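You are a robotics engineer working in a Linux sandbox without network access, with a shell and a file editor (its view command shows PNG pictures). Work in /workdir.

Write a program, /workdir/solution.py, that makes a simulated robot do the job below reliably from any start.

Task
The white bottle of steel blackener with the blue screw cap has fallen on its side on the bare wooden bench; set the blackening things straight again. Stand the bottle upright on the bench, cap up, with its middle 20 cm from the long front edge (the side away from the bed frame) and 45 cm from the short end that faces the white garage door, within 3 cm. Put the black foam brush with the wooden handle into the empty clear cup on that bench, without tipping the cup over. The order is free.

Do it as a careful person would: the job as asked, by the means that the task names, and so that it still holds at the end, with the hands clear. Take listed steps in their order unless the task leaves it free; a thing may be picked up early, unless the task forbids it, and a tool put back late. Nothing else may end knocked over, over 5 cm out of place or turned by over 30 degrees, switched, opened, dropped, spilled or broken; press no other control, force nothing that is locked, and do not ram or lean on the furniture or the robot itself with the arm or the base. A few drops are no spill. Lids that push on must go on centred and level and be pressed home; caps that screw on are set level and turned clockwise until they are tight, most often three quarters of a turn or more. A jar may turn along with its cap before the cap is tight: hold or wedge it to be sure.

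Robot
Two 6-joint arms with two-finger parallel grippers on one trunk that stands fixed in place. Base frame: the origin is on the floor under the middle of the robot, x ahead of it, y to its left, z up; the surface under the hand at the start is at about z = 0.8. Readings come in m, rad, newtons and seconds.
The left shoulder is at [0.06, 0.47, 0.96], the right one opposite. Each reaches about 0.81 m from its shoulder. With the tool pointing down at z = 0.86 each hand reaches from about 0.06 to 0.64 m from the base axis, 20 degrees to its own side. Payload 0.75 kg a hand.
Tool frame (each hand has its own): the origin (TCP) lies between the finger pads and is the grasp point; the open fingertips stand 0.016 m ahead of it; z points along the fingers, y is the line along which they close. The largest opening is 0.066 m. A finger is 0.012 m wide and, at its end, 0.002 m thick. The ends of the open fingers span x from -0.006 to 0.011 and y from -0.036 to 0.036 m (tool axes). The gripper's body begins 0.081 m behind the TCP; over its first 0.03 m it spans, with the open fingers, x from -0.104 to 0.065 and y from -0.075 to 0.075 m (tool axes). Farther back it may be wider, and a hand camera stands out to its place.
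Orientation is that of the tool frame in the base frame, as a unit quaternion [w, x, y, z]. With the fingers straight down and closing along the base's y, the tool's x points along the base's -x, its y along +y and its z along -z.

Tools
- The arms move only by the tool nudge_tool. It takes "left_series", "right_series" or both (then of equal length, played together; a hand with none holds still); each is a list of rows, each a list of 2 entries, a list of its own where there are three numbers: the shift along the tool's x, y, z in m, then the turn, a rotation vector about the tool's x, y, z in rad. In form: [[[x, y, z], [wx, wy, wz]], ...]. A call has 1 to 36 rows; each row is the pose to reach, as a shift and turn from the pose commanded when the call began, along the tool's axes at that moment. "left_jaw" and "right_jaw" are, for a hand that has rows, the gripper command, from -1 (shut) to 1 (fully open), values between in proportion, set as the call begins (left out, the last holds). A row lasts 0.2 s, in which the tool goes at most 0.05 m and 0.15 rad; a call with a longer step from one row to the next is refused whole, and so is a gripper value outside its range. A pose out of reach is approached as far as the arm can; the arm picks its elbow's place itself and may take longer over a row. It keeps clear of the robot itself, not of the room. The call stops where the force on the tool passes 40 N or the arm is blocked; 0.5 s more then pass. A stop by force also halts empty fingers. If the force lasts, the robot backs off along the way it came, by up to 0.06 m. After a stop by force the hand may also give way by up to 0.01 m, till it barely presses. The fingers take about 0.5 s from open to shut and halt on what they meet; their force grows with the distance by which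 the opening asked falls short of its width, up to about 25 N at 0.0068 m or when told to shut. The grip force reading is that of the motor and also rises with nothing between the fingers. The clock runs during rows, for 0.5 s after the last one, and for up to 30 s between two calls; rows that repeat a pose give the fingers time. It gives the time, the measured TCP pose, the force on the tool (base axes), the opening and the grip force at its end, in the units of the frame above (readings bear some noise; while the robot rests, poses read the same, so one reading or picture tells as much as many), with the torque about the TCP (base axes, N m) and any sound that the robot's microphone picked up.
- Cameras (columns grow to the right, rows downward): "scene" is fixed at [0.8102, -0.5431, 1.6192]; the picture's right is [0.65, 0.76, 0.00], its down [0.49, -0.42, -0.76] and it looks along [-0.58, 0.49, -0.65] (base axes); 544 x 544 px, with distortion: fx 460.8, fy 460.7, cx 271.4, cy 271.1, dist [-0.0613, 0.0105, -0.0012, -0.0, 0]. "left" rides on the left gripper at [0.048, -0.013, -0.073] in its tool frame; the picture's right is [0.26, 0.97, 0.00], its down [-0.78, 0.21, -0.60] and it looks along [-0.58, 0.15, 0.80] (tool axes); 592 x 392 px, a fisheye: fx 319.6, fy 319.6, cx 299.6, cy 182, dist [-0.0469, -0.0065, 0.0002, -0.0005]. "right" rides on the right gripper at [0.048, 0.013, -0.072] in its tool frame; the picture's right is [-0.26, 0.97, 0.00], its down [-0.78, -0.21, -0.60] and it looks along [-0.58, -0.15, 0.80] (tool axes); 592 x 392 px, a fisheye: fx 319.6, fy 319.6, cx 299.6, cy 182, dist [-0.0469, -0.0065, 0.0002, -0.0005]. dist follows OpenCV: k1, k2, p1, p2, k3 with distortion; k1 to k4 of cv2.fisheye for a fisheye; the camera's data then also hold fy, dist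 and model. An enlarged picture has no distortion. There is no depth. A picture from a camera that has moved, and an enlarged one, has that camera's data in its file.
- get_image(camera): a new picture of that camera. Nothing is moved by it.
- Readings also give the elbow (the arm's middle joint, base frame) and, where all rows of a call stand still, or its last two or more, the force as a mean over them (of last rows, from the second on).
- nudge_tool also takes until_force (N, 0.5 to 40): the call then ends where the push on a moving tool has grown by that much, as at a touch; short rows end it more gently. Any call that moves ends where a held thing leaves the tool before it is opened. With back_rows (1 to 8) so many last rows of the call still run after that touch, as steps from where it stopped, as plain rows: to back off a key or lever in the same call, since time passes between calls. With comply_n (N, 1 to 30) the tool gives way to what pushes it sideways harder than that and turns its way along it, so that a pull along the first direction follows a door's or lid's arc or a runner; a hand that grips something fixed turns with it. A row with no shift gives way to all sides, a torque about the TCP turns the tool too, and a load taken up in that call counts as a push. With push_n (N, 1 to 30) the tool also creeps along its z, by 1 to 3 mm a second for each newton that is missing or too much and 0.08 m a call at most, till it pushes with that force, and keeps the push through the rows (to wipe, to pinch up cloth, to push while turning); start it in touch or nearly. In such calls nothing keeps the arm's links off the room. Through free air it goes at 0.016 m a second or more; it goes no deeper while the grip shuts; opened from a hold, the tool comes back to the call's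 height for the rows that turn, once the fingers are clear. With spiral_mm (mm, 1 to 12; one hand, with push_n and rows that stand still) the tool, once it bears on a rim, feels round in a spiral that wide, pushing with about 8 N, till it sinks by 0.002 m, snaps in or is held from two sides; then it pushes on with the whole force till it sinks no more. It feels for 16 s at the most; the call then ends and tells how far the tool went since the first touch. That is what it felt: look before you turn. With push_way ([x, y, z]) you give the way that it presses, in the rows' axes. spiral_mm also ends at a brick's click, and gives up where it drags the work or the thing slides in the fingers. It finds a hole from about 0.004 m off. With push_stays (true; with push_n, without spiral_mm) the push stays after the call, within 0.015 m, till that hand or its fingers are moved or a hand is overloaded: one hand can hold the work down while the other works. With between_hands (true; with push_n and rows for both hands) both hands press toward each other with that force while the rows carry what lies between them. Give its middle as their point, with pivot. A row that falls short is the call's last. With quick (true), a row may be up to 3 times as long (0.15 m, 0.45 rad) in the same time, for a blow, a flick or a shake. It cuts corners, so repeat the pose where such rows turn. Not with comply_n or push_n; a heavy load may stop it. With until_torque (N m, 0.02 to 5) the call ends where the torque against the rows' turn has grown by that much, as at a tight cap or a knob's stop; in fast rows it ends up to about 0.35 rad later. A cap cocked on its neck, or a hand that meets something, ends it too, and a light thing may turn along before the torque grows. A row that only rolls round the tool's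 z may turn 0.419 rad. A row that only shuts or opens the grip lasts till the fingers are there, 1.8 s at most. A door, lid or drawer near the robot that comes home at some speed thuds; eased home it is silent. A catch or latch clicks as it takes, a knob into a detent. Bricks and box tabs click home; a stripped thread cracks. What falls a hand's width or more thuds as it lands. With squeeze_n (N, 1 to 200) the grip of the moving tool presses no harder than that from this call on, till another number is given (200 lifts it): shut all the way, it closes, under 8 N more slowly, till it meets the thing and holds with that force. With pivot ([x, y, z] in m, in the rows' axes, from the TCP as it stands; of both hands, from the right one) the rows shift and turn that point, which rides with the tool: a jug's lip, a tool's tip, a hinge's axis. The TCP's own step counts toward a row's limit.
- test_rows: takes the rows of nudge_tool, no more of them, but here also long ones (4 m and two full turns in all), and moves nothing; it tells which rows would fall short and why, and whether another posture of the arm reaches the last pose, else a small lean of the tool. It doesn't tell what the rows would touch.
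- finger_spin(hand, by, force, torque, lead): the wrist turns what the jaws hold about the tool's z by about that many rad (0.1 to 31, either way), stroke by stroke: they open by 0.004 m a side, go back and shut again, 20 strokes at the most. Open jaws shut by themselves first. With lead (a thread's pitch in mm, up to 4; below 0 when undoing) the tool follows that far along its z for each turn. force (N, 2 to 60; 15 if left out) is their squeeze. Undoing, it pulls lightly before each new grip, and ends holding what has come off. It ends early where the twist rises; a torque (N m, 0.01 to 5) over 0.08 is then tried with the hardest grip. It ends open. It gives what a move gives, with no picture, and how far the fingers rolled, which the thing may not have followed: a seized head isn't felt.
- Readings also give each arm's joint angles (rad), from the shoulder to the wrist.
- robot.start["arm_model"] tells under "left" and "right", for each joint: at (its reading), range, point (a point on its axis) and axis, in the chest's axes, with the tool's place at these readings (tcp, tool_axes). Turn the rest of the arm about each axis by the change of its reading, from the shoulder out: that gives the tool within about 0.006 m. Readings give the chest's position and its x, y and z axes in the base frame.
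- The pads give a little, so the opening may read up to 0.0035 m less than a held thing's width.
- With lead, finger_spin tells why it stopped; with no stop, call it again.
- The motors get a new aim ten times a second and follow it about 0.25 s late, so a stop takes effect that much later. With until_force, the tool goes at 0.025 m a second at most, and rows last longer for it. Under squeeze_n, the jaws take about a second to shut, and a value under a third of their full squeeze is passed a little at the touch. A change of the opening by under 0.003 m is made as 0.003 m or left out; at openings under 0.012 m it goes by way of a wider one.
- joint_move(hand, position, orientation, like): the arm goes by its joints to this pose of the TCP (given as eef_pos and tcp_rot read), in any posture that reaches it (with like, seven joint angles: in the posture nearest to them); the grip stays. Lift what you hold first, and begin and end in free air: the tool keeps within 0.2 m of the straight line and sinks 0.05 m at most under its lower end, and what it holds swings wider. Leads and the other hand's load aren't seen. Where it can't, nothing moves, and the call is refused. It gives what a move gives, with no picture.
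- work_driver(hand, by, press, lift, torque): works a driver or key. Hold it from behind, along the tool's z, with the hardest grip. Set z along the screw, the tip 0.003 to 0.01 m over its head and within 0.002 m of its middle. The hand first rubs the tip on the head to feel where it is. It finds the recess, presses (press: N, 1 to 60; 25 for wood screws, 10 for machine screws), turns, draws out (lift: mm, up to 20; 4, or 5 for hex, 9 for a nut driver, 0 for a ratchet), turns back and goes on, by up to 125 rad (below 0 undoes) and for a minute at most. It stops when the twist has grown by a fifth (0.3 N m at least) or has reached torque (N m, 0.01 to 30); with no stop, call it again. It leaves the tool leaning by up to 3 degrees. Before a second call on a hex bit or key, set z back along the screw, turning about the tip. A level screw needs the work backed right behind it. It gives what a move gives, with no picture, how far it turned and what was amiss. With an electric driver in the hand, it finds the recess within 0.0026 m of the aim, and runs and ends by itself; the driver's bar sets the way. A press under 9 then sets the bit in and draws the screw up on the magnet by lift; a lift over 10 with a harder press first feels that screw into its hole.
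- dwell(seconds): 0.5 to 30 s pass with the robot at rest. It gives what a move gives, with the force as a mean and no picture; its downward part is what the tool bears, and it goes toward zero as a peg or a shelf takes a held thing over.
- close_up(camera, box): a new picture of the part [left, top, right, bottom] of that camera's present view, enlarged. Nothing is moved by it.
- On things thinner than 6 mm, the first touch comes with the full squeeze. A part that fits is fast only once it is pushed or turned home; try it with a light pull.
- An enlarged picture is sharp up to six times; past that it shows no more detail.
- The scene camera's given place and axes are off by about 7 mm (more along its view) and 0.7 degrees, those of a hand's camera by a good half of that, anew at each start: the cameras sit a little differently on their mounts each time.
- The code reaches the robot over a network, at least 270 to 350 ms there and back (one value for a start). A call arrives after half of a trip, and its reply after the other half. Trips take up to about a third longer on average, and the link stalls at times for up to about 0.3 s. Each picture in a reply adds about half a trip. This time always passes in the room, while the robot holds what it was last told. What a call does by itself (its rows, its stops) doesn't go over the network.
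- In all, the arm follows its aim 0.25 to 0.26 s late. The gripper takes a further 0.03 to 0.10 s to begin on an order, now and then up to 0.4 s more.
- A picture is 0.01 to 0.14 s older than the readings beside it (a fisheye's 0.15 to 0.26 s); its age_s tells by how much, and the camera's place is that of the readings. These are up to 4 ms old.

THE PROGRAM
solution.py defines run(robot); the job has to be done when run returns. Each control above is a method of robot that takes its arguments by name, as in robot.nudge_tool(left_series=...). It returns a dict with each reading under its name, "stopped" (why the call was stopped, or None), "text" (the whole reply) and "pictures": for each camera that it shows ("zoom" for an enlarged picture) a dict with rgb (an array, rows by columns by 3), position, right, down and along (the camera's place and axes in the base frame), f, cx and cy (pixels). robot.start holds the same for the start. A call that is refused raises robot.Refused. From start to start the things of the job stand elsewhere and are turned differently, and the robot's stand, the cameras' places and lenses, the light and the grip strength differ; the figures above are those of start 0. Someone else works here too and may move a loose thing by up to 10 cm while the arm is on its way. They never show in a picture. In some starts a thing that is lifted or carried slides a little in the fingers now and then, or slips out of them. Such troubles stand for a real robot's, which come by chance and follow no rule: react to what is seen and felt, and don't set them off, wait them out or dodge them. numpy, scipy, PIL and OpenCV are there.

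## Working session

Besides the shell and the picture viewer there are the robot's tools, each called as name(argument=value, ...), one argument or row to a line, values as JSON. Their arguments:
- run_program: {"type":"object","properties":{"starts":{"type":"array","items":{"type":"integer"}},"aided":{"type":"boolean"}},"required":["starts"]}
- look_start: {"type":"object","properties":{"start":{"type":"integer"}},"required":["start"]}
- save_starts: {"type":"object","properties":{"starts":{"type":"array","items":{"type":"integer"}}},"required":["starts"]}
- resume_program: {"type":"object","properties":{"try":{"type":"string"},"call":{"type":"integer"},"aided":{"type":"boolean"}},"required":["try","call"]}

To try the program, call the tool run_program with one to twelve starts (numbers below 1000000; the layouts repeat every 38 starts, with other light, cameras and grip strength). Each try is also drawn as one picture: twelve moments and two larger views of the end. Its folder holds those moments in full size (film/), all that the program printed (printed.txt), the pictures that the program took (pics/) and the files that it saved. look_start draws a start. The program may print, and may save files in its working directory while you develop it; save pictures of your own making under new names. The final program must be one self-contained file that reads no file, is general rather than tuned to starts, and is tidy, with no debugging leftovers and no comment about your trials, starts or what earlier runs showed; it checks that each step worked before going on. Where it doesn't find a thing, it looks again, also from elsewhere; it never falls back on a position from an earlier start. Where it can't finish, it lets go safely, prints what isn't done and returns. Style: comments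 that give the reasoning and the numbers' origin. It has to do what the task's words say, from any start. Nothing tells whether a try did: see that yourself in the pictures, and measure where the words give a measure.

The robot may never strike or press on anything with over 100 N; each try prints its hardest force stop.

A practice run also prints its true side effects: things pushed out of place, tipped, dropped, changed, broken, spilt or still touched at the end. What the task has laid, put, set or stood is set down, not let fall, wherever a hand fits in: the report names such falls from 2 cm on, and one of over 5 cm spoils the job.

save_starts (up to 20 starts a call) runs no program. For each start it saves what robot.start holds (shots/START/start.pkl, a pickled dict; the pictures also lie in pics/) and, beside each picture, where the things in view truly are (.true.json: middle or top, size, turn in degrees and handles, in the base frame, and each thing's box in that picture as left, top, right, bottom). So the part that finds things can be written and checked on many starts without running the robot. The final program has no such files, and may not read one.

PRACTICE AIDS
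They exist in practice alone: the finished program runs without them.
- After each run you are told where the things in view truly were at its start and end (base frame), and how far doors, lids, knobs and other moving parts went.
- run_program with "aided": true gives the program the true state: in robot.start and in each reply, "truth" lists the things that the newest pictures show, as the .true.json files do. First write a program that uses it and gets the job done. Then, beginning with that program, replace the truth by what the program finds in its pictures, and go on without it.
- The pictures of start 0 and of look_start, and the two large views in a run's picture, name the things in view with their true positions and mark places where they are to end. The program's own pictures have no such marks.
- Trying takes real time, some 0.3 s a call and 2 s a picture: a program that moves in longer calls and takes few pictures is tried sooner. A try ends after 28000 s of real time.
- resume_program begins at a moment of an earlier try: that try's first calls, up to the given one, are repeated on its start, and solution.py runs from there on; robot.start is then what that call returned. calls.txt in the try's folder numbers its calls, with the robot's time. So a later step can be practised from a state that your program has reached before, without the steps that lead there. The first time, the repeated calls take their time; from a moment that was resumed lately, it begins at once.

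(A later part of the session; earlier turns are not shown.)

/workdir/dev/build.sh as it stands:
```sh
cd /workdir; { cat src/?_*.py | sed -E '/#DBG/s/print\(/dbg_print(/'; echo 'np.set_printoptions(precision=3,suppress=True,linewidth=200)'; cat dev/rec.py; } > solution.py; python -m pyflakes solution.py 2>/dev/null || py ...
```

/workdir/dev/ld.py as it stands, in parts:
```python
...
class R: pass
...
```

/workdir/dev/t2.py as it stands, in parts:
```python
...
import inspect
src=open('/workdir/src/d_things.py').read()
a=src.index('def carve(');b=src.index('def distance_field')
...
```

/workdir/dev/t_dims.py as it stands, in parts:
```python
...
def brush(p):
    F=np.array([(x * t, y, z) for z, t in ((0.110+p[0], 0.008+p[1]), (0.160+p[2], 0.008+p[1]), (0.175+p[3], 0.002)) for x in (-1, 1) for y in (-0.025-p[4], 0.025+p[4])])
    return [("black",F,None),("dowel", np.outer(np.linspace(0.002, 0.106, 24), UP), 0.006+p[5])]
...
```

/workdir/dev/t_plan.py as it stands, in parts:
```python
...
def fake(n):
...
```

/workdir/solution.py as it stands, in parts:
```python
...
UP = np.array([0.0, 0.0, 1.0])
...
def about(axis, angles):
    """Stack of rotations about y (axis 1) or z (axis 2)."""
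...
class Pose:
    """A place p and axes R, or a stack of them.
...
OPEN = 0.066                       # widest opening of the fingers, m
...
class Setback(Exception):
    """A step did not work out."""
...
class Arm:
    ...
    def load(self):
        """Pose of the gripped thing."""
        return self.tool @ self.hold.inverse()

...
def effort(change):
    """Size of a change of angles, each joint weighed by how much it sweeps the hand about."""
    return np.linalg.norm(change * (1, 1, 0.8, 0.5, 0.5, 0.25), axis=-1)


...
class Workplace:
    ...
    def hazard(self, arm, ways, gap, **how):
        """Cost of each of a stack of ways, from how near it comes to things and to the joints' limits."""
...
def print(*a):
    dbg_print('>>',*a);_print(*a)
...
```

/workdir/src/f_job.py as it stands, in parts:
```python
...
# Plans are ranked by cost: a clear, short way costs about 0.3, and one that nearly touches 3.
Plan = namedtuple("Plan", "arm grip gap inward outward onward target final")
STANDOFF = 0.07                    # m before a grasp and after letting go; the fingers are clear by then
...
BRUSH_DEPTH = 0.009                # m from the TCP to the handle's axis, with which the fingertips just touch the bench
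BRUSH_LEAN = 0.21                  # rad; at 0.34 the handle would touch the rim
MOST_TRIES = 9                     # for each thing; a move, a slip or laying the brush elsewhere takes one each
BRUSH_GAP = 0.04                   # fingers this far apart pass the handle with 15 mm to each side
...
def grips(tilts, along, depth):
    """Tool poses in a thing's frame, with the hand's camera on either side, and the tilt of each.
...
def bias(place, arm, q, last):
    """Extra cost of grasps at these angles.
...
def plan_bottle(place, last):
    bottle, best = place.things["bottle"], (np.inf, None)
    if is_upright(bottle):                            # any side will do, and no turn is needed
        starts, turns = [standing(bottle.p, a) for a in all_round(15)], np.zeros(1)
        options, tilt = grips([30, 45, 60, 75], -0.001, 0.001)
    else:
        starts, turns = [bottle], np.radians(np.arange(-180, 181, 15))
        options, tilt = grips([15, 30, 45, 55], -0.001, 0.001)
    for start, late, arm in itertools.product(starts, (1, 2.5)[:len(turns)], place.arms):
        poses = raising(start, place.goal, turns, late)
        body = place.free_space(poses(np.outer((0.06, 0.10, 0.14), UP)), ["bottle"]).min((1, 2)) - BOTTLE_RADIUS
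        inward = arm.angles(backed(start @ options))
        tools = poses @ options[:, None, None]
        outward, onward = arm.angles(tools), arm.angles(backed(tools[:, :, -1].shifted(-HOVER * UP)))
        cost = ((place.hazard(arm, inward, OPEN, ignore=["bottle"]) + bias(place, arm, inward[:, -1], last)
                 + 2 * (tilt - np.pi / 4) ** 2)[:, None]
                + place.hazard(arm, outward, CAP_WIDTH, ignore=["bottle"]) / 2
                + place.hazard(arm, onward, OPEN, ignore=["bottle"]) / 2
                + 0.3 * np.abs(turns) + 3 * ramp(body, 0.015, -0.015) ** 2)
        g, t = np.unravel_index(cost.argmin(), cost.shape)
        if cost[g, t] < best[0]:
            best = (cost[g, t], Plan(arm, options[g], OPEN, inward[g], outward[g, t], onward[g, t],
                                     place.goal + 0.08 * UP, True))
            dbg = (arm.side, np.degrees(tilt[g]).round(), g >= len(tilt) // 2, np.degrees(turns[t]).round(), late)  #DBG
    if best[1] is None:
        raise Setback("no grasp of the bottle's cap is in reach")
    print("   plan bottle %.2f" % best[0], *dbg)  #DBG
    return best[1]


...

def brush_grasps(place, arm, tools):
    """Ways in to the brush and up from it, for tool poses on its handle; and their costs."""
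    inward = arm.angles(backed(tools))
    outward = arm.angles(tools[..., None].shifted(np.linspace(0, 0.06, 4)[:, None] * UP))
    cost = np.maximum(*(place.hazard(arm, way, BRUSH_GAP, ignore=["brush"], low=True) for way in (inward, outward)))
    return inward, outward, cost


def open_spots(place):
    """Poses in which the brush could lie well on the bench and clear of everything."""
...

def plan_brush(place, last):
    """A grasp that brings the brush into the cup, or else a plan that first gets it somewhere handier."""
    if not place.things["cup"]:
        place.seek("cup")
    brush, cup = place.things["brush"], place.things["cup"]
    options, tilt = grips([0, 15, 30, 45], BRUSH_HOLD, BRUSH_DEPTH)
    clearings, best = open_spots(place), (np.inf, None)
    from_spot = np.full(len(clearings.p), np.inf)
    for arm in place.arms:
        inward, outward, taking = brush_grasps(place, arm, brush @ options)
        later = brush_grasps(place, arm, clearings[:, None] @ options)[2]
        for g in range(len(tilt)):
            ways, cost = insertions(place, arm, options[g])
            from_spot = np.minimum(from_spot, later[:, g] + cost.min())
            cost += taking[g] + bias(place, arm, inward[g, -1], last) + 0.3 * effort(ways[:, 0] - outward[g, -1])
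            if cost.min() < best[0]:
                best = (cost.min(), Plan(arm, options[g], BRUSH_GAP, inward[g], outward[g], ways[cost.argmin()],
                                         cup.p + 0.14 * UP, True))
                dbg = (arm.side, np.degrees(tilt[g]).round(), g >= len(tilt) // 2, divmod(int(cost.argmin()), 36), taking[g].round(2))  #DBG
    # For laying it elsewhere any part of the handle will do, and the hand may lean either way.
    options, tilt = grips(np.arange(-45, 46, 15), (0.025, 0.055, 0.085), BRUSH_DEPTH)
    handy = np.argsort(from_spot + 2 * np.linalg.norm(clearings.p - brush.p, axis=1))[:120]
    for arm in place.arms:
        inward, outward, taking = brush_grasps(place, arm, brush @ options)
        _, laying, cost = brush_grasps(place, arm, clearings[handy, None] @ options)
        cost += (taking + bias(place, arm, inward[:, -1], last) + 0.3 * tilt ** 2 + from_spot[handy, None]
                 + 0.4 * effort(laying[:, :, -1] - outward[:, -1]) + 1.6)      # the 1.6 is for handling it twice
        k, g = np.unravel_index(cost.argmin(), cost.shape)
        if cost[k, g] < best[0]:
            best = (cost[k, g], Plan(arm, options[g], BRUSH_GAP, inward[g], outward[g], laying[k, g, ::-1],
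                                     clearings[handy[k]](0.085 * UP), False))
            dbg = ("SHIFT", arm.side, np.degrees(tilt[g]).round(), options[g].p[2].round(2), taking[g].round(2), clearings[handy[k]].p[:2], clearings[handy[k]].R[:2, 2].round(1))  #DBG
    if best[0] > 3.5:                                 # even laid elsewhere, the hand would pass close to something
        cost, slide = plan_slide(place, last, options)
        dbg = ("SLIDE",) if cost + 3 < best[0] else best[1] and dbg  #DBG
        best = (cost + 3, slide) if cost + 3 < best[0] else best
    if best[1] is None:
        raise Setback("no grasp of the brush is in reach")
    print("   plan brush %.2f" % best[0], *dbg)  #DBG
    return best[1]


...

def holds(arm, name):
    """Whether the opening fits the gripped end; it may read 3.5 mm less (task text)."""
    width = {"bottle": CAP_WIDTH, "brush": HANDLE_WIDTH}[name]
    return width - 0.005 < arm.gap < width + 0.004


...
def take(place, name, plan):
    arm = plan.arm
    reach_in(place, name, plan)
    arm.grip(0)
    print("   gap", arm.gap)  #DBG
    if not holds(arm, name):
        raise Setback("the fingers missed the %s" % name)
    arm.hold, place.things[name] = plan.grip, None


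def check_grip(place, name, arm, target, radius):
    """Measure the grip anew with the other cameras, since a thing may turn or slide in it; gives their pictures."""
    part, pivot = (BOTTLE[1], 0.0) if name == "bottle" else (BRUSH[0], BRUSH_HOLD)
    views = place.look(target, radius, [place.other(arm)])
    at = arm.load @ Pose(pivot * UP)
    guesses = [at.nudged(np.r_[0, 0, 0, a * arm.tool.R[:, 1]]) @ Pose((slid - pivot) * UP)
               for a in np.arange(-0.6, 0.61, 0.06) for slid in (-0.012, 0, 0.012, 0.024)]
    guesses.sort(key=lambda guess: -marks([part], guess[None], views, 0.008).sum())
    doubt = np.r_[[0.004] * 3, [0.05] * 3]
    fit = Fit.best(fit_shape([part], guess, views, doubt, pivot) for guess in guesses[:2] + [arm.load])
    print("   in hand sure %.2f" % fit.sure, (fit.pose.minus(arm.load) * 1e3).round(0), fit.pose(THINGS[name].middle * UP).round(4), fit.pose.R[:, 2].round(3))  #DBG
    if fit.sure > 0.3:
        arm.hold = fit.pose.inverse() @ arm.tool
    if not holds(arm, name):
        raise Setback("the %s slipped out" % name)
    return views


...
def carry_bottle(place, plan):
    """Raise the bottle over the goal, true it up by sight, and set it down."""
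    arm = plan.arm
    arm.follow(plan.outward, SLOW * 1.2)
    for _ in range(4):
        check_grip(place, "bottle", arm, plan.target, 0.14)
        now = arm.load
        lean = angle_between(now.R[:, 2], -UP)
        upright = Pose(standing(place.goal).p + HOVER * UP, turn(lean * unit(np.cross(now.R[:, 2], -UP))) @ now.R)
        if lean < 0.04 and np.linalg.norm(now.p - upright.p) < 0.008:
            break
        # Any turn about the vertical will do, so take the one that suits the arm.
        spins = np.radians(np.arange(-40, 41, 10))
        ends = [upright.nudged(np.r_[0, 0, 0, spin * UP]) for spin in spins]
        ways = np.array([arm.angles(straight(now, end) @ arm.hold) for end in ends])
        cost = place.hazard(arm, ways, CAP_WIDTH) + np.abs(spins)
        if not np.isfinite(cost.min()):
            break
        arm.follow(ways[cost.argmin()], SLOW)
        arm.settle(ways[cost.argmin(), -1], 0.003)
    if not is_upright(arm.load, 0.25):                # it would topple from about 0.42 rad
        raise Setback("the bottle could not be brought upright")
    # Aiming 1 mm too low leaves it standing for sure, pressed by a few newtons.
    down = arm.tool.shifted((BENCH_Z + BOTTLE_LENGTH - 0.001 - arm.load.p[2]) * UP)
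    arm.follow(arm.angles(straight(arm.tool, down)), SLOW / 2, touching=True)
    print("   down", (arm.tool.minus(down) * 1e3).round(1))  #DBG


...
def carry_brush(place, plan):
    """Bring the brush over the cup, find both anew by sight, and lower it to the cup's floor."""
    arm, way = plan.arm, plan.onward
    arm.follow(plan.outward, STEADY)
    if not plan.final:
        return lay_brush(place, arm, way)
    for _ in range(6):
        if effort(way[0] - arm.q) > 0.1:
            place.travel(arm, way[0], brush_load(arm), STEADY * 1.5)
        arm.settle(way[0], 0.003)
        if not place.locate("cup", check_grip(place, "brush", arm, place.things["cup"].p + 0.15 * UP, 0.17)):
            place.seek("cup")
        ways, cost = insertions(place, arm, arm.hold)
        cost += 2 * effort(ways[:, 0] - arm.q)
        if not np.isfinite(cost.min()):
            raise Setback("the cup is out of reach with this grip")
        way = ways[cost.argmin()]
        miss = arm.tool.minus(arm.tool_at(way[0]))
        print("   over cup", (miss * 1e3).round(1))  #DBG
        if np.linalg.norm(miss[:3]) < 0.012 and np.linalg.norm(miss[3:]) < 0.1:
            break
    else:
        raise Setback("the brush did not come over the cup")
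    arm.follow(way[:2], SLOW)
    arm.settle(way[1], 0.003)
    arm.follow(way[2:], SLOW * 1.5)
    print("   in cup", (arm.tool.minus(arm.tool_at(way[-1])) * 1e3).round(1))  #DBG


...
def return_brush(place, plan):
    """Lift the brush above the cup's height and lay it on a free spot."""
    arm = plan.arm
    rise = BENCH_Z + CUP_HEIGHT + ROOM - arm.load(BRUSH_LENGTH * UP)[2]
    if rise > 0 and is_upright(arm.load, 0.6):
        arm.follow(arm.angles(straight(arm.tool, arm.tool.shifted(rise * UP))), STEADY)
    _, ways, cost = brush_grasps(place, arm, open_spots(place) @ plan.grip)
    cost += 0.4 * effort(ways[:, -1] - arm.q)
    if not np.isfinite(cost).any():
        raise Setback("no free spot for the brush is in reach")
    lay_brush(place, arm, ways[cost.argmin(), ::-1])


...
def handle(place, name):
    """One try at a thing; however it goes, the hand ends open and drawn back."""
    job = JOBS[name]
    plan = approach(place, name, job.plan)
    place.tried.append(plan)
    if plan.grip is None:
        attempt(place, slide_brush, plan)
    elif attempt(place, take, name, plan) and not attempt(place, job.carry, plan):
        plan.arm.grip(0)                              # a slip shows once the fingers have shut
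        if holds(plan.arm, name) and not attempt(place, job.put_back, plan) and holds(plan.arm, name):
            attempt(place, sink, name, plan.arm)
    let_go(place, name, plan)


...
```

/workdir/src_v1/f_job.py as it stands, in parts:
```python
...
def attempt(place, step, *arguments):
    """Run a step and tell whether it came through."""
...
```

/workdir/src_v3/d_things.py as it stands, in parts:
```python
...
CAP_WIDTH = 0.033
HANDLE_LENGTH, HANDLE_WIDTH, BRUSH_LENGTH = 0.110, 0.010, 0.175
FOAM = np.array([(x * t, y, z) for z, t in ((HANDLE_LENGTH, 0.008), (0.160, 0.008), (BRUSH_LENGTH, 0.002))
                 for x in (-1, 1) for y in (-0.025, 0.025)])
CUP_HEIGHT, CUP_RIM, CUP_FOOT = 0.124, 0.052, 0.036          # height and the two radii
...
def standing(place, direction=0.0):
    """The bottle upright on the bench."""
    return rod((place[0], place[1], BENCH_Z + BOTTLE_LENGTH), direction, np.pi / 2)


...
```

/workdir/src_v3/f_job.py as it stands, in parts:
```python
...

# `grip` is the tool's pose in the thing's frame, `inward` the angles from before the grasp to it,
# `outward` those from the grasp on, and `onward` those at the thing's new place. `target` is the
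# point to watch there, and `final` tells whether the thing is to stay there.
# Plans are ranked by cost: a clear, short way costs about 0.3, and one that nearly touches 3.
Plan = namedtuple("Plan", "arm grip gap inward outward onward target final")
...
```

View /workdir/runs/024_start18/film.png

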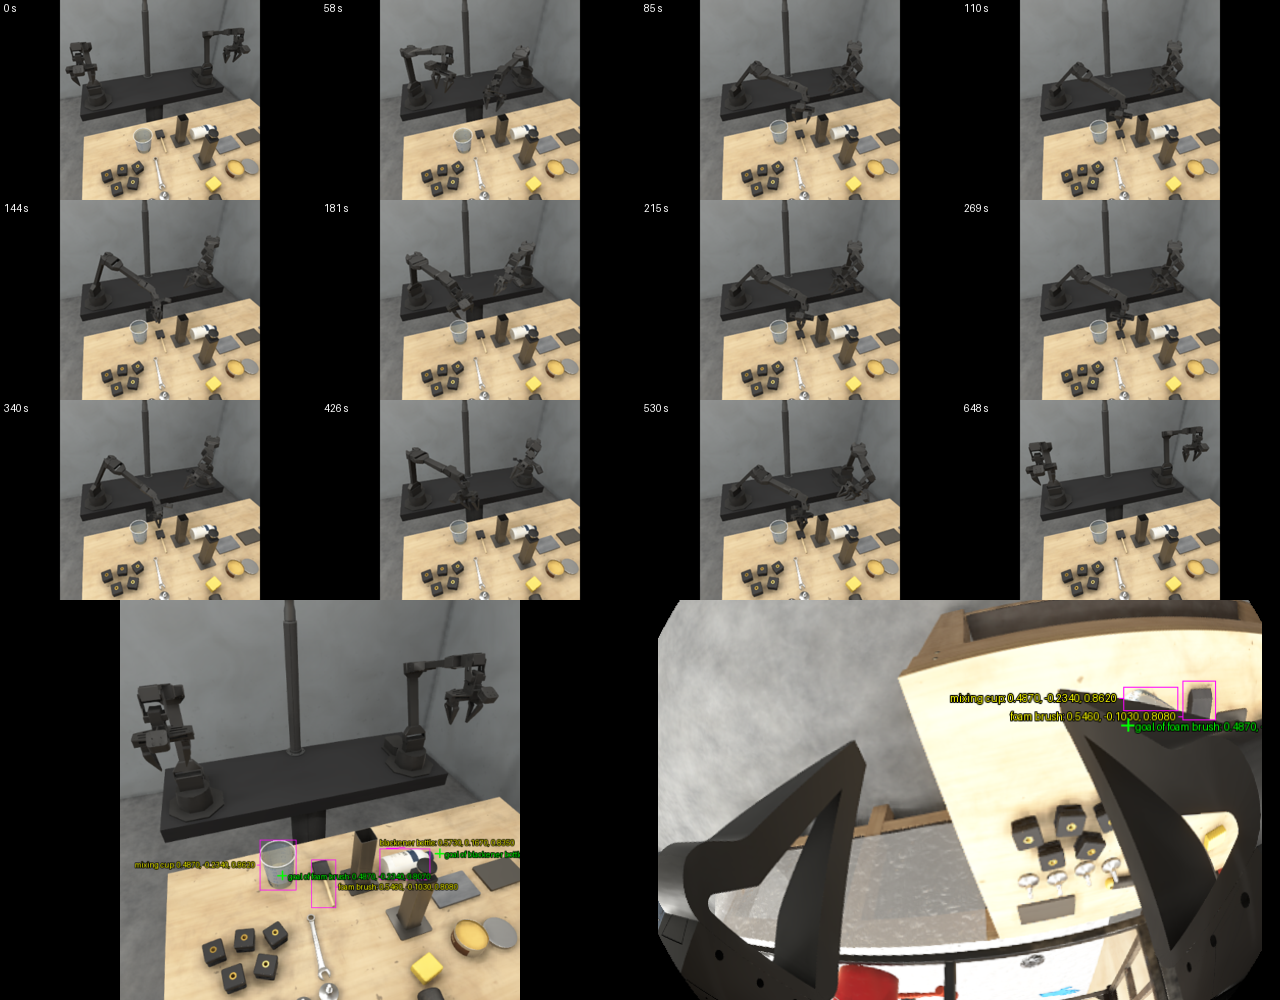

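```bash
cd /workdir && cp dev/final_v1.py solution.py && cp src/f_job.py dev/f_job_slide.txt && cp src_v3/f_job.py src/f_job.py && python - <<'EOF'
p='src/f_job.py';s=open(p).read()
def rep(a,b,n=1):
    global s
    assert s.count(a)==n,(a,s.count(a));s=s.replace(a,b)
rep('''# `grip` is the tool's pose in the thing's frame, `inward` the angles from before the grasp to it,
# `outward` those from the grasp on, and `onward` those at the thing's new place. `target` is the
# point to watch there, and `final` tells whether the thing is to stay there.
''','''# `grip` is the tool's pose in the thing's frame, `gap` the fingers' opening before the grasp and
# `width` that in it. `inward` are the angles from before the grasp to it, `outward` those from the
# grasp on, and `onward` those at the thing's new place. `target` is the point to watch there, and
# `final` tells whether the thing is to stay there.
''')
rep('"arm grip gap inward outward onward target final"','"arm grip gap width inward outward onward target final"')
rep('Plan(arm, options[g], OPEN, inward[g], outward[g, t], onward[g, t],','Plan(arm, options[g], OPEN, CAP_WIDTH, inward[g], outward[g, t], onward[g, t],')
rep('''def brush_grasps(place, arm, tools):
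    """Ways in to the brush and up from it, for tool poses on its handle; and their costs."""
''','''def brush_grasps(place, arm, tools, gap=BRUSH_GAP):
    """Ways in to the brush and up from it, for tool poses on it; and their costs."""
''')
rep('place.hazard(arm, way, BRUSH_GAP, ignore=["brush"], low=True)','place.hazard(arm, way, gap, ignore=["brush"], low=True)')
rep('''def plan_brush(place, last):
''','''def spare_grips():
    """Sets of grips that will do for laying the brush elsewhere, with their extra costs, gap and width.

    Any part of it will do, and the hand may lean either way along it. Next to a tall thing the hand's
    body has no room over the handle; then it leans aside, or takes the foam.
    """
    handle, tilt = grips(np.arange(-60, 61, 15), (0.012, 0.03, 0.055, 0.075, 0.095), BRUSH_DEPTH)
    yield handle, 0.3 * tilt ** 2, BRUSH_GAP, HANDLE_WIDTH
    # Leaning aside by 20 degrees lowers one fingertip; the narrow gap keeps that to 5 mm, which the arm yields.
    for roll in np.radians([-20, 20]):
        yield Pose((0, 0, 0), about(2, roll)) @ handle, 0.3 * tilt ** 2 + 0.6, 0.028, HANDLE_WIDTH
    foam, tilt = grips(np.arange(-60, 61, 15), (0.125, 0.15), BRUSH_DEPTH)
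    yield foam, 0.3 * tilt ** 2 + 0.4, OPEN, FOAM_WIDTH


def plan_brush(place, last):
''')
rep('''                best = (cost.min(), Plan(arm, options[g], BRUSH_GAP, inward[g], outward[g], ways[cost.argmin()],
                                         cup.p + 0.14 * UP, True))
''','''                best = (cost.min(), Plan(arm, options[g], BRUSH_GAP, HANDLE_WIDTH, inward[g], outward[g],
                                         ways[cost.argmin()], cup.p + 0.14 * UP, True))
''')
a=s.index('    # For laying it elsewhere any part of the handle will do');b=s.index('    if best[1] is None:\n        raise Setback("no grasp of the brush')
s=s[:a]+'''    handy = np.argsort(from_spot + 2 * np.linalg.norm(clearings.p - brush.p, axis=1))[:120]
    for arm, (options, extra, gap, width) in itertools.product(place.arms, spare_grips()):
        inward, outward, taking = brush_grasps(place, arm, brush @ options, gap)
        taking += extra + bias(place, arm, inward[:, -1], last) + 1.6      # the 1.6 is for handling it twice
        for g in np.argsort(taking)[:min(12, np.sum(taking < best[0]))]:
            _, laying, cost = brush_grasps(place, arm, clearings[handy] @ options[g], gap)
            cost += taking[g] + from_spot[handy] + 0.4 * effort(laying[:, -1] - outward[g, -1])
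            k = cost.argmin()
            if cost[k] < best[0]:
                best = (cost[k], Plan(arm, options[g], gap, width, inward[g], outward[g], laying[k, ::-1],
                                      clearings[handy[k]](0.085 * UP), False))
                dbg = ("SHIFT", arm.side, gap, options[g].R[:, 2].round(2), options[g].p[2].round(2), (taking[g] - 1.6).round(2), clearings[handy[k]].p[:2].round(2), clearings[handy[k]].R[:2, 2].round(1))  #DBG
'''+s[b:]
rep('''def holds(arm, name):
    """Whether the opening fits the gripped end; it may read 3.5 mm less (task text)."""
    width = {"bottle": CAP_WIDTH, "brush": HANDLE_WIDTH}[name]
    return width - 0.005 < arm.gap < width + 0.004
''','''def holds(plan):
    """Whether the opening fits the gripped part; it may read 3.5 mm less (task text)."""
    return plan.width - 0.005 < plan.arm.gap < plan.width + 0.004
''')
rep('if not holds(arm, name):','if not holds(plan):',2)
rep('if holds(plan.arm, name) and not attempt(place, job.put_back, plan) and holds(plan.arm, name):','if holds(plan) and not attempt(place, job.put_back, plan) and holds(plan):')
rep('''def check_grip(place, name, arm, target, radius):
    """Measure the grip anew with the other cameras, since a thing may turn or slide in it; gives their pictures."""
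''','''def check_grip(place, name, plan, target, radius):
    """Measure the grip anew with the other cameras, since a thing may turn or slide in it; gives their pictures."""
    arm = plan.arm
''')
rep('check_grip(place, "bottle", arm, plan.target','check_grip(place, "bottle", plan, plan.target')
rep('check_grip(place, "brush", arm, place','check_grip(place, "brush", plan, place')
rep('brush_grasps(place, arm, open_spots(place) @ plan.grip)','brush_grasps(place, arm, open_spots(place) @ plan.grip, plan.gap)')
rep('MOST_TRIES = 9  ','MOST_TRIES = 12 ')
open(p,'w').write(s)
p='src/d_things.py';s=open(p).read()
rep('HANDLE_LENGTH, HANDLE_WIDTH, BRUSH_LENGTH = 0.110, 0.010, 0.175','HANDLE_LENGTH, HANDLE_WIDTH, BRUSH_LENGTH, FOAM_WIDTH = 0.110, 0.010, 0.175, 0.050')
rep('for y in (-0.025, 0.025)])','for y in (-FOAM_WIDTH / 2, FOAM_WIDTH / 2)])')
open(p,'w').write(s)
EOF
cat > dev/t_hem4.py <<'EOF'
exec(open('/workdir/dev/t_plan.py').read().split("if __name__")[0])
import io,contextlib
out=pickle.load(open('/workdir/dev/hem1.pkl','rb'))+pickle.load(open('/workdir/dev/hem2.pkl','rb'))
bad=[o for o in out if o[3]>4];C=[]
for n,p,Rm,c,txt in bad:
    P=fake(n);b=Pose(p,Rm);P.things['brush']=b;P.things['bottle']=standing(P.goal)
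    f=io.StringIO();t=time.time()
    try:
        with contextlib.redirect_stdout(f):plan_brush(P,None)
        C.append(float(f.getvalue().split()[2]))
    except Setback:print('NONE',file=f);C.append(np.inf)
    print(n,'%.1f'%c,' '.join(f.getvalue().split())[10:130],'t%.1f'%(time.time()-t),flush=True)
C=np.array(C);print(len(C),'none',np.isinf(C).sum(),'>5',(C>5).sum(),'>4',(C>4).sum())
EOF
python dev/t_hem4.py
```

```text
0 5.6  4.07 SHIFT right 0.028 [-0.94 0.34 0. ] 0.1 1.71 [ 0.33 -0.14] [0. 1.] t0.1
3 5.3  4.65 SHIFT right 0.028 [-0.91 0.33 -0.26] 0.08 1.93 [ 0.38 -0.36] [ 0.5 -0.9] t0.1
3 5.6  3.65 SHIFT right 0.028 [-0.91 0.33 -0.26] 0.1 0.97 [ 0.38 -0.45] [0. 1.] t0.1
4 inf  3.25 SHIFT right 0.066 [-0.87 0. -0.5 ] 0.16 0.88 [ 0.43 -0.14] [-0. -1.] t0.1
4 6.3  3.39 SHIFT right 0.066 [-0.87 0. -0.5 ] 0.15 1.01 [ 0.43 -0.14] [-0. -1.] t0.2
4 4.7  3.25 SHIFT right 0.028 [-0.94 -0.34 0. ] 0.09 0.76 [ 0.43 -0.1 ] [-0. -1.] t0.1
11 4.1  3.02 SHIFT right 0.028 [-0.91 0.33 -0.26] 0.1 0.65 [ 0.38 -0.28] [0. 1.] t0.2
11 inf  3.41 SHIFT left 0.066 [-0.97 0. -0.26] 0.15 1.0 [ 0.38 -0.1 ] [0. 1.] t0.1
11 inf  3.20 SHIFT left 0.066 [-0.87 0. -0.5 ] 0.15 0.82 [ 0.38 -0.1 ] [0. 1.] t0.1
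11 inf  4.17 SHIFT right 0.028 [-0.91 0.33 -0.26] 0.06 1.64 [ 0.38 -0.32] [0. 1.] t0.2
13 4.1  3.05 SHIFT right 0.066 [-0.97 0. -0.26] 0.15 0.45 [ 0.38 -0.27] [0. 1.] t0.2
13 inf  3.34 SHIFT right 0.066 [-0.97 0. -0.26] 0.15 0.74 [ 0.38 -0.27] [0. 1.] t0.2
14 4.8  3.23 SHIFT right 0.028 [-0.91 0.33 -0.26] 0.1 0.82 [ 0.33 -0.22] [0. 1.] t0.1
16 6.6  4.01 SHIFT right 0.066 [-0.87 0. -0.5 ] 0.15 1.41 [ 0.38 -0.36] [0. 1.] t0.1
16 5.6  3.63 SHIFT left 0.028 [-0.91 -0.33 0.26] 0.01 0.81 [ 0.38 -0.05] [-0. -1.] t0.1
17 inf  3.22 SHIFT right 0.066 [-0.87 0. -0.5 ] 0.16 0.82 [ 0.47 -0.46] [-0.5 0.9] t0.1
18 inf  6.09 SHIFT right 0.066 [-0.87 0. -0.5 ] 0.15 3.5 [ 0.56 -0.41] [-0.9 0.5] t0.1
18 inf  3.48 SHIFT right 0.066 [-0.87 0. -0.5 ] 0.16 0.98 [ 0.56 -0.41] [-0.9 0.5] t0.1
18 5.1  2.89 SHIFT right 0.066 [-0.97 0. -0.26] 0.16 0.45 [ 0.43 -0.32] [0. 1.] t0.2
18 inf  t0.1
18 inf  5.43 SHIFT right 0.066 [-0.71 0. -0.71] 0.15 2.26 [ 0.52 -0.41] [-0.5 0.9] t0.1
20 inf  3.85 SHIFT right 0.066 [-0.87 0. -0.5 ] 0.15 1.43 [ 0.43 -0.19] [-0. -1.] t0.1
25 5.4  3.17 SHIFT right 0.028 [-0.94 0.34 0. ] 0.1 0.69 [ 0.38 -0.22] [0. 1.] t0.2
25 4.5  3.07 SHIFT right 0.028 [-0.94 0.34 0. ] 0.1 0.63 [ 0.38 -0.22] [0. 1.] t0.2
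27 4.6  3.04 SHIFT right 0.028 [-0.94 -0.34 0. ] 0.09 0.63 [ 0.38 -0.1 ] [-0. -1.] t0.2
27 4.2  3.07 SHIFT right 0.066 [-0.97 0. -0.26] 0.15 0.52 [ 0.38 -0.32] [0. 1.] t0.2
28 5.5  3.51 SHIFT right 0.028 [-0.91 0.33 -0.26] 0.1 1.01 [ 0.38 -0.27] [0. 1.] t0.1
28 4.9  3.11 SHIFT right 0.028 [-0.94 0.34 0. ] 0.1 0.63 [ 0.38 -0.27] [0. 1.] t0.2
28 4.1  3.10 SHIFT right 0.028 [-0.94 0.34 0. ] 0.1 0.63 [ 0.38 -0.09] [0. 1.] t0.2
30 inf  5.37 SHIFT right 0.028 [-0.91 0.33 0.26] 0.01 2.9 [ 0.38 -0.04] [0. 1.] t0.1
34 5.0  2.84 SHIFT right 0.066 [-0.97 0. -0.26] 0.16 0.44 [ 0.38 -0.27] [0. 1.] t0.2
34 inf  2.80 SHIFT right 0.066 [-0.97 0. -0.26] 0.16 0.44 [ 0.38 -0.27] [0. 1.] t0.2
36 4.3  4.11 SHIFT left 0.028 [-0.91 -0.33 0.26] 0.01 1.21 [0.43 0.18] [0.9 0.5] t0.1
36 inf  4.40 SHIFT left 0.028 [-0.94 -0.34 0. ] 0.1 1.81 [0.43 0.14] [-0. -1.] t0.1
2 5.7  3.46 SHIFT right 0.028 [-0.94 -0.34 0. ] 0.01 0.94 [ 0.38 -0.05] [-0. -1.] t0.2
3 inf  3.26 SHIFT left 0.066 [-0.97 0. -0.26] 0.15 0.93 [ 0.38 -0.09] [0. 1.] t0.1
3 6.5  3.66 SHIFT right 0.028 [-0.91 0.33 -0.26] 0.1 0.97 [ 0.38 -0.45] [0. 1.] t0.1
3 4.6  2.89 SHIFT left 0.066 [-0.97 0. -0.26] 0.15 0.52 [ 0.38 -0.09] [0. 1.] t0.1
3 inf  3.38 SHIFT left 0.066 [-0.97 0. -0.26] 0.15 1.01 [ 0.38 -0.09] [0. 1.] t0.1
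4 inf  3.48 SHIFT right 0.066 [-0.87 0. -0.5 ] 0.16 1.11 [ 0.43 -0.14] [-0. -1.] t0.1
4 inf  5.71 SHIFT right 0.066 [-0.87 0. -0.5 ] 0.15 3.34 [ 0.43 -0.14] [-0. -1.] t0.1
7 4.1  2.84 SHIFT right 0.066 [-0.97 0. -0.26] 0.16 0.45 [ 0.38 -0.09] [-0. -1.] t0.2
11 inf  4.07 SHIFT left 0.066 [-0.87 0. -0.5 ] 0.15 1.66 [ 0.38 -0.1 ] [0. 1.] t0.1
11 4.7  3.58 SHIFT right 0.066 [-0.97 0. -0.26] 0.13 1.0 [ 0.38 -0.46] [0. 1.] t0.2
12 4.7  3.06 SHIFT right 0.028 [-0.94 -0.34 0. ] 0.09 0.63 [ 0.38 -0.1 ] [-0. -1.] t0.2
12 inf  2.95 SHIFT right 0.028 [-0.91 -0.33 0.26] 0.01 0.64 [ 0.38 -0.1 ] [-0. -1.] t0.2
14 4.7  2.76 SHIFT left 0.066 [-0.97 0. -0.26] 0.16 0.45 [0.33 0. ] [0. 1.] t0.2
16 inf  3.91 SHIFT right 0.066 [-0.87 0. -0.5 ] 0.15 1.3 [ 0.38 -0.36] [0. 1.] t0.1
16 inf  4.56 SHIFT right 0.066 [-0.87 0. -0.5 ] 0.15 1.96 [ 0.38 -0.36] [0. 1.] t0.1
18 4.2  2.92 SHIFT right 0.066 [-0.97 0. -0.26] 0.16 0.45 [ 0.43 -0.32] [0. 1.] t0.2
18 inf  7.44 SHIFT right 0.028 [-0.66 0.24 -0.71] 0.1 4.16 [ 0.52 -0.36] [-0.5 0.9] t0.1
18 inf  t0.1
18 inf  3.00 SHIFT right 0.066 [-0.87 0. -0.5 ] 0.16 0.54 [ 0.56 -0.41] [-0.9 0.5] t0.1
27 6.5  4.06 SHIFT left 0.028 [-0.91 -0.33 0.26] 0.01 1.24 [ 0.38 -0.05] [-0. -1.] t0.1
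27 5.0  3.08 SHIFT right 0.028 [-0.94 -0.34 0. ] 0.09 0.62 [ 0.38 -0.1 ] [-0. -1.] t0.2
27 4.8  3.05 SHIFT right 0.028 [-0.94 -0.34 0. ] 0.09 0.63 [ 0.38 -0.1 ] [-0. -1.] t0.2
29 inf  3.50 SHIFT right 0.028 [-0.94 -0.34 0. ] 0.07 0.93 [ 0.56 -0.41] [-0.9 0.5] t0.2
34 6.2  2.84 SHIFT right 0.066 [-0.97 0. -0.26] 0.16 0.44 [ 0.38 -0.27] [0. 1.] t0.2
34 4.5  3.09 SHIFT right 0.028 [-0.91 0.33 -0.26] 0.1 0.65 [ 0.38 -0.27] [0. 1.] t0.2
36 inf  3.40 SHIFT left 0.028 [-0.94 -0.34 0. ] 0.06 0.77 [0.43 0.14] [-0. -1.] t0.1
36 inf  4.49 SHIFT left 0.028 [-0.94 -0.34 0. ] 0.1 1.89 [0.43 0.14] [-0. -1.] t0.1
36 inf  3.60 SHIFT left 0.028 [-0.94 -0.34 0. ] 0.1 1.0 [0.43 0.14] [-0. -1.] t0.1
62 none 2 >5 7 >4 17
```

```bash
cd /workdir && cat > dev/force_spare.py <<'EOF'

_pb=plan_brush;_sg=spare_grips
def _forced(place,last):
    global spare_grips
    n=len(place.tried)
    if n<4:
        o,e,g,w=list(_sg())[(3,1,2,3)[n]]
        if n==3:e=e-3*(np.abs(np.abs(o.R[:,2,2])-0.5)<0.05)
        spare_grips=lambda:[(o,e-10,g,w)]
    else:spare_grips=_sg
    return _pb(place,last)
JOBS={"brush":JOBS["brush"]._replace(plan=_forced)}
EOF
sh dev/build.sh && cat dev/force_spare.py >> solution.py && python -c "compile(open('solution.py').read(),'s','exec')"
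```

```text
(no output)
```

run_program(
  starts=[4,18,11,36],
  aided=true,
)

```text
start 4: the program ran to its end; ended at 375 s after 204 calls; force stops 1, the hardest at 53 N; side effects: none; picture: runs/025_start4/film.png
truly, at the start (base frame, m): blackener bottle middle [0.573, 0.117, 0.835], turned 1.0 degrees; bare bench top top [0.755, 0.035, 0.8], turned -90.0 degrees; foam brush middle [0.417, -0.235, 0.808], turned -119.0 degrees; mixing cup middle [0.56, -0.256, 0.862], turned 162.0 degrees
truly, at the end (base frame, m): blackener bottle middle [0.573, 0.117, 0.835], turned 1.0 degrees; bare bench top top [0.755, 0.035, 0.8], turned -90.0 degrees; foam brush middle [0.572, -0.231, 0.887], turned -123.0 degrees; mixing cup middle [0.56, -0.256, 0.862], turned 162.0 degrees
Setback: the robot stopped: stopped in row 1 (right hand): the force on the tool passed its limit at 53 N (the readings are from after the stop); the commanded pose is now the measured one
Done: the bottle stands on its place and the brush is in the cup.

start 18: the program ran to its end; ended at 515 s after 260 calls; force stops 0; side effects: none; picture: runs/025_start18/film.png
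truly, at the start (base frame, m): blackener bottle middle [0.573, 0.167, 0.835], turned 1.0 degrees; bare bench top top [0.755, 0.085, 0.8], turned -90.0 degrees; foam brush middle [0.542, -0.106, 0.808], turned 178.0 degrees; mixing cup middle [0.556, -0.226, 0.862], turned 175.0 degrees
truly, at the end (base frame, m): blackener bottle middle [0.573, 0.167, 0.835], turned 1.0 degrees; bare bench top top [0.755, 0.085, 0.8], turned -90.0 degrees; foam brush middle [0.582, -0.235, 0.888], turned 167.0 degrees; mixing cup middle [0.556, -0.226, 0.862], turned 175.0 degrees
Setback: the robot stopped: stopped in row 5 (right hand): the held thing left the tool; the commanded pose is now the measured one
Done: the bottle stands on its place and the brush is in the cup.

start 11: the program ran to its end; ended at 367 s after 205 calls; force stops 0; side effects: none; picture: runs/025_start11/film.png
truly, at the start (base frame, m): blackener bottle middle [0.523, 0.117, 0.835], turned 1.0 degrees; foam brush middle [0.376, -0.089, 0.808], turned 110.0 degrees; mixing cup middle [0.498, -0.198, 0.862], turned 86.0 degrees
truly, at the end (base frame, m): blackener bottle middle [0.523, 0.117, 0.835], turned 1.0 degrees; foam brush middle [0.523, -0.213, 0.888], turned 152.0 degrees; mixing cup middle [0.498, -0.198, 0.862], turned 86.0 degrees
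Setback: the brush has been moved
Done: the bottle stands on its place and the brush is in the cup.

start 36: the program ran to its end; ended at 240 s after 117 calls; force stops 0; side effects: none; picture: runs/025_start36/film.png
truly, at the start (base frame, m): blackener bottle middle [0.573, 0.217, 0.835], turned 1.0 degrees; bare bench top top [0.755, 0.135, 0.8], turned -90.0 degrees; foam brush middle [0.424, 0.072, 0.808], turned -116.0 degrees; mixing cup middle [0.501, -0.112, 0.862], turned 94.0 degrees; steel centre leg middle [0.565, 0.055, 0.9], turned -90.0 degrees
truly, at the end (base frame, m): blackener bottle middle [0.573, 0.217, 0.835], turned 1.0 degrees; bare bench top top [0.755, 0.135, 0.8], turned -90.0 degrees; foam brush middle [0.447, 0.01, 0.808], turned -118.0 degrees; mixing cup middle [0.501, -0.112, 0.862], turned 94.0 degrees
Setback: the brush has been moved
Setback: no grasp of the brush is in reach
Setback: no grasp of the brush is in reach
Setback: no grasp of the brush is in reach
Setback: no grasp of the brush is in reach
Setback: no grasp of the brush is in reach
Setback: no grasp of the brush is in reach
Setback: no grasp of the brush is in reach
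Setback: no grasp of the brush is in reach
Setback: no grasp of the brush is in reach
Setback: no grasp of the brush is in reach
Setback: no grasp of the brush is in reach
Not done: put the brush into the cup.
```

```bash
cd /workdir && cp dev/final_v1.py solution.py; for s in 4 18 11 36; do echo "=== $s"; grep -v -E ' fix | sure |before settling|old place' runs/025_start$s/dbg.txt | awk '/plan brush/{p=$0;next} /at grasp/{print p} {print}' | cut -c1-150 | head -75; done
```

```text
=== 4
[1]       TRUE blackener bottle [0.573, 0.117, 0.835] 1.0 90
[1]       TRUE foam brush [0.417, -0.235, 0.808] -119.0 0
[1]       TRUE mixing cup [0.56, -0.256, 0.862] 162.0 0
[18]    placed [0, 1, 2, 3, 4, 5, 6, 7, 8, 9]
[18] goal [0.553 0.254 0.8  ]
[30]    plan brush -7.79 SHIFT right 0.066 [-1.  0.  0.] 0.15 -10.17 [ 0.43 -0.18] [-0. -1.]
[43]    at grasp [-0.2  0.6  0.4  2.8  2.5  2.9]
[44]    gap 0.049
[45]       TRUE foam brush [0.416, -0.236, 0.864] -120.0 0
[46]       TRUE foam brush [0.425, -0.271, 0.872] -91.0 1
[47]       TRUE foam brush [0.428, -0.272, 0.831] -91.0 1
[48]       TRUE foam brush [0.425, -0.273, 0.809] -92.0 0
[62]    plan brush -6.82 SHIFT right 0.028 [-0.81  0.3  -0.5 ] 0.1 -9.36 [ 0.43 -0.36] [-0. -1.]
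[75]    at grasp [  5.6   0.7   9.3  18.4 -23.  -13.5]
[76]    gap 0.0087
[77]       TRUE foam brush [0.412, -0.276, 0.845] -92.0 2
[78]       TRUE foam brush [0.422, -0.454, 0.86] -92.0 2
[79]       TRUE foam brush [0.423, -0.456, 0.824] -92.0 2
[80]       TRUE foam brush [0.422, -0.455, 0.822] -92.0 1
[81]       TRUE foam brush [0.424, -0.455, 0.808] -92.0 0
[82]       TRUE foam brush [0.424, -0.46, 0.808] -95.0 0
[97]    plan brush -7.66 SHIFT right 0.028 [-0.91 -0.33  0.26] 0.01 -9.94 [ 0.43 -0.36] [-0. -1.]
[110]    at grasp [-2.9  0.8  6.2 -3.2  3.9 -1.3]
[111] STOP stopped in row 1 (right hand): the force on the tool passed its limit at 53 N (the readings are from after the stop); the commanded pose is
[111] >> Setback: the robot stopped: stopped in row 1 (right hand): the force on the tool passed its limit at 53 N (the readings are from after the st
[127]    plan brush -10.80 SHIFT right 0.066 [-0.87  0.   -0.5 ] 0.13 -13.09 [ 0.43 -0.36] [-0. -1.]
[140]    at grasp [-0.6 -1.4  2.2  0.4  3.5 -6.9]
[141]    gap 0.049
[142]       TRUE foam brush [0.422, -0.457, 0.86] -94.0 0
[143]       TRUE foam brush [0.428, -0.454, 0.869] -90.0 1
[144]       TRUE foam brush [0.426, -0.45, 0.825] -90.0 1
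[145]       TRUE foam brush [0.425, -0.451, 0.808] -90.0 0
[166]    plan brush 0.30 right 15.0 True (1, 24) 0.03
[179]    at grasp [-0.4  0.8  2.2  3.4 -0.   4.1]
[180]       TRUE foam brush [0.423, -0.452, 0.808] -88.0 0
[180]    gap 0.0087
[181]       TRUE foam brush [0.423, -0.454, 0.86] -89.0 1
[182]       TRUE foam brush [0.573, -0.242, 1.047] -114.0 78
[183]       TRUE foam brush [0.571, -0.238, 1.043] -120.0 78
[186]    over cup [ -1.    5.1  -3.5 -28.1 -14.6  31.9]
[187]       TRUE foam brush [0.573, -0.241, 1.021] -128.0 79
[188]       TRUE foam brush [0.569, -0.243, 0.893] -131.0 79
[188]    in cup [-1.7 -1.  -0.3  1.7  4.4 -1.1]
[189]       TRUE foam brush [0.572, -0.231, 0.887] -123.0 71
[204] >> Done: the bottle stands on its place and the brush is in the cup.
[204] maxrss MB 514 cpu 100.632733
=== 18
[1]       TRUE blackener bottle [0.573, 0.167, 0.835] 1.0 90
[1]       TRUE foam brush [0.542, -0.106, 0.808] 178.0 0
[1]       TRUE mixing cup [0.556, -0.226, 0.862] 175.0 0
[18]    placed [0, 1, 2, 3, 4, 5, 6, 7, 8, 9]
[18] goal [0.556 0.301 0.8  ]
[32]    plan brush -7.73 SHIFT right 0.066 [-0.97  0.   -0.26] 0.16 -10.16 [ 0.43 -0.31] [0. 1.]
[46]    at grasp [ 1.   0.8  1.3  6.7 -1.8  8.2]
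[47]    gap 0.049
[48]       TRUE foam brush [0.537, -0.107, 0.836] 178.0 15
[49]       TRUE foam brush [0.426, -0.223, 0.857] 91.0 15
[50]       TRUE foam brush [0.425, -0.226, 0.817] 90.0 6
[51]       TRUE foam brush [0.424, -0.228, 0.808] 90.0 0
[66]    plan brush -7.68 SHIFT right 0.028 [-0.94  0.34  0.  ] 0.1 -9.96 [ 0.43 -0.31] [0. 1.]
[80]    at grasp [ 1.7 -0.1  5.   3.5 -9.2  0.6]
[81]       TRUE foam brush [0.428, -0.227, 0.808] 90.0 0
[81]    gap 0.0084
[82]       TRUE foam brush [0.424, -0.229, 0.852] 90.0 0
[83]       TRUE foam brush [0.426, -0.228, 0.866] 90.0 1
[84]       TRUE foam brush [0.428, -0.225, 0.834] 90.0 2
[85]       TRUE foam brush [0.426, -0.227, 0.826] 91.0 1
[86]       TRUE foam brush [0.425, -0.227, 0.808] 90.0 0
[102]    plan brush -7.44 SHIFT right 0.028 [-0.81 -0.3   0.5 ] 0.02 -9.8 [ 0.43 -0.31] [0. 1.]
[115]    at grasp [  4.   -5.1   6.4   6.6  -7.9 -13.8]
[116]       TRUE foam brush [0.424, -0.225, 0.808] 89.0 0
[116]    gap 0.0084
[117]       TRUE foam brush [0.414, -0.218, 0.85] 89.0 2
[118]       TRUE foam brush [0.421, -0.224, 0.866] 90.0 0
[119]       TRUE foam brush [0.426, -0.224, 0.831] 89.0 2
[120]       TRUE foam brush [0.42, -0.225, 0.824] 90.0 0
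[121]       TRUE foam brush [0.423, -0.222, 0.808] 89.0 0
[142]    plan brush -10.49 SHIFT right 0.066 [-0.87  0.   -0.5 ] 0.13 -12.91 [ 0.43 -0.31] [0. 1.]
[155]    at grasp [ 1.2  0.3  1.9  5.8 -5.4 -1.4]
[156]    gap 0.0486
[157]       TRUE foam brush [0.419, -0.224, 0.864] 90.0 1
[158]       TRUE foam brush [0.425, -0.225, 0.866] 90.0 0
[159]       TRUE foam brush [0.425, -0.226, 0.835] 90.0 1
[160]       TRUE foam brush [0.423, -0.228, 0.825] 90.0 1
[161]       TRUE foam brush [0.424, -0.225, 0.808] 90.0 0
[182]    plan brush 0.31 right 15.0 True (1, 17) 0.03
[195]    at grasp [ 0.1 -1.2  0.9 -0.5 -0.4  5.2]
[196]    gap 0.0084
[197] STOP stopped in row 5 (right hand): the held thing left the tool; the commanded pose is now the measured one
[197]       TRUE foam brush [0.42, -0.228, 0.808] 90.0 0
[197] >> Setback: the robot stopped: stopped in row 5 (right hand): the held thing left the tool; the commanded pose is now the measured one
[220]    plan brush 0.32 right 15.0 True (1, 17) 0.03
[233]    at grasp [0.9 1.  1.  1.  2.3 2.6]
[234]       TRUE foam brush [0.422, -0.228, 0.808] 90.0 0
[234]    gap 0.0084
[235]       TRUE foam brush [0.418, -0.23, 0.861] 89.0 0
[236]       TRUE foam brush [0.578, -0.234, 1.051] 170.0 81
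[237]       TRUE foam brush [0.578, -0.227, 1.046] 166.0 81
[240]    over cup [  1.7   1.   -0.9  17.8 -43.7  20.1]
[241]       TRUE foam brush [0.572, -0.228, 1.02] 172.0 79
[242]       TRUE foam brush [0.573, -0.229, 0.894] 174.0 79
[242]    in cup [-0.4 -0.2  0.5 -2.1  3.1  3.8]
[243]       TRUE foam brush [0.582, -0.235, 0.888] 167.0 73
[260] >> Done: the bottle stands on its place and the brush is in the cup.
[260] maxrss MB 514 cpu 125.494476
=== 11
[1]       TRUE blackener bottle [0.523, 0.117, 0.835] 1.0 90
[1]       TRUE foam brush [0.376, -0.089, 0.808] 110.0 0
[1]       TRUE mixing cup [0.498, -0.198, 0.862] 86.0 0
[18]    placed [1, 2, 3, 4, 5, 6, 7, 8, 9]
[18] goal [0.502 0.251 0.8  ]
[30]    plan brush -7.70 SHIFT left 0.066 [-0.97  0.   -0.26] 0.15 -10.11 [ 0.37 -0.1 ] [0. 1.]
[43]    at grasp [ 0.6  1.4  1.7  1.8  0.3 -0.8]
[44]       TRUE foam brush [0.377, -0.091, 0.808] 109.0 0
[44]    gap 0.0491
[45]       TRUE foam brush [0.376, -0.089, 0.848] 109.0 1
[46]       TRUE foam brush [0.374, -0.008, 0.871] 89.0 1
[47]       TRUE foam brush [0.376, -0.009, 0.839] 89.0 1
[48]       TRUE foam brush [0.374, -0.006, 0.825] 89.0 0
[49]       TRUE foam brush [0.375, -0.007, 0.808] 88.0 0
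[76] >> Setback: the brush has been moved
[92]    plan brush -6.07 SHIFT left 0.028 [-0.81 -0.3  -0.5 ] 0.1 -9.01 [ 0.37 -0.1 ] [0. 1.]
[106]    at grasp [ 3.9 -0.6  5.8 -9.6 -7.2  6.6]
[107]       TRUE foam brush [0.379, -0.005, 0.808] 91.0 0
[107]    gap 0.0088
[108]       TRUE foam brush [0.365, -0.002, 0.838] 88.0 2
[109]       TRUE foam brush [0.373, -0.005, 0.865] 90.0 1
[110]       TRUE foam brush [0.376, -0.006, 0.838] 90.0 3
[111]       TRUE foam brush [0.373, -0.005, 0.825] 90.0 1
[112]       TRUE foam brush [0.374, -0.006, 0.809] 90.0 1
[114]       TRUE foam brush [0.376, 0.0, 0.808] 92.0 0
[127]    plan brush -10.80 SHIFT left 0.066 [-0.87  0.   -0.5 ] 0.13 -13.08 [ 0.37 -0.1 ] [0. 1.]
[140]    at grasp [-0.2  1.4  2.  -0.6 -2.9 -0.8]
[141]       TRUE foam brush [0.378, -0.001, 0.808] 92.0 0
[141]    gap 0.049
[142]       TRUE foam brush [0.377, 0.0, 0.852] 92.0 1
[143]       TRUE foam brush [0.373, -0.008, 0.866] 90.0 0
[144]       TRUE foam brush [0.378, -0.009, 0.837] 90.0 1
[145]       TRUE foam brush [0.376, -0.008, 0.826] 90.0 0
[146]       TRUE foam brush [0.376, -0.008, 0.808] 90.0 0
[166]    plan brush 0.28 right 15.0 True (1, 16) 0.04
[179]    at grasp [ 0.6 -0.2  0.3 -7.2 -2.4  3.5]
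[180]       TRUE foam brush [0.381, -0.007, 0.808] 91.0 0
[180]    gap 0.0087
[181]       TRUE foam brush [0.376, -0.009, 0.856] 91.0 1
[182]       TRUE foam brush [0.512, -0.205, 1.053] 155.0 78
[183]       TRUE foam brush [0.516, -0.204, 1.046] 158.0 78
[186]    over cup [ -3.7   0.4   0.8   0.3 -38.8  -2.3]
[187]       TRUE foam brush [0.517, -0.205, 1.018] 161.0 76
[188]       TRUE foam brush [0.518, -0.206, 0.894] 161.0 75
[188]    in cup [ 0.8 -1.6  1.5  5.4  6.9  1.3]
[189]       TRUE foam brush [0.523, -0.213, 0.888] 152.0 74
[205] >> Done: the bottle stands on its place and the brush is in the cup.
[205] maxrss MB 489 cpu 107.679679
=== 36
[1]       TRUE blackener bottle [0.573, 0.217, 0.835] 1.0 90
[1]       TRUE foam brush [0.424, 0.072, 0.808] -116.0 0
[1]       TRUE mixing cup [0.501, -0.112, 0.862] 94.0 0
[18]    placed [0, 1, 2, 3, 4, 5, 6, 7, 8, 9]
[18] goal [0.552 0.345 0.8  ]
[36]       TRUE foam brush [0.447, 0.01, 0.808] -118.0 0
[38] >> Setback: the brush has been moved
[45] >> Setback: no grasp of the brush is in reach
[50] >> Setback: no grasp of the brush is in reach
[55] >> Setback: no grasp of the brush is in reach
[65] >> Setback: no grasp of the brush is in reach
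[70] >> Setback: no grasp of the brush is in reach
[75] >> Setback: no grasp of the brush is in reach
[80] >> Setback: no grasp of the brush is in reach
[90] >> Setback: no grasp of the brush is in reach
[95] >> Setback: no grasp of the brush is in reach
[100] >> Setback: no grasp of the brush is in reach
[105] >> Setback: no grasp of the brush is in reach
[117] >> Not done: put the brush into the cup.
[117] maxrss MB 455 cpu 84.789431
```

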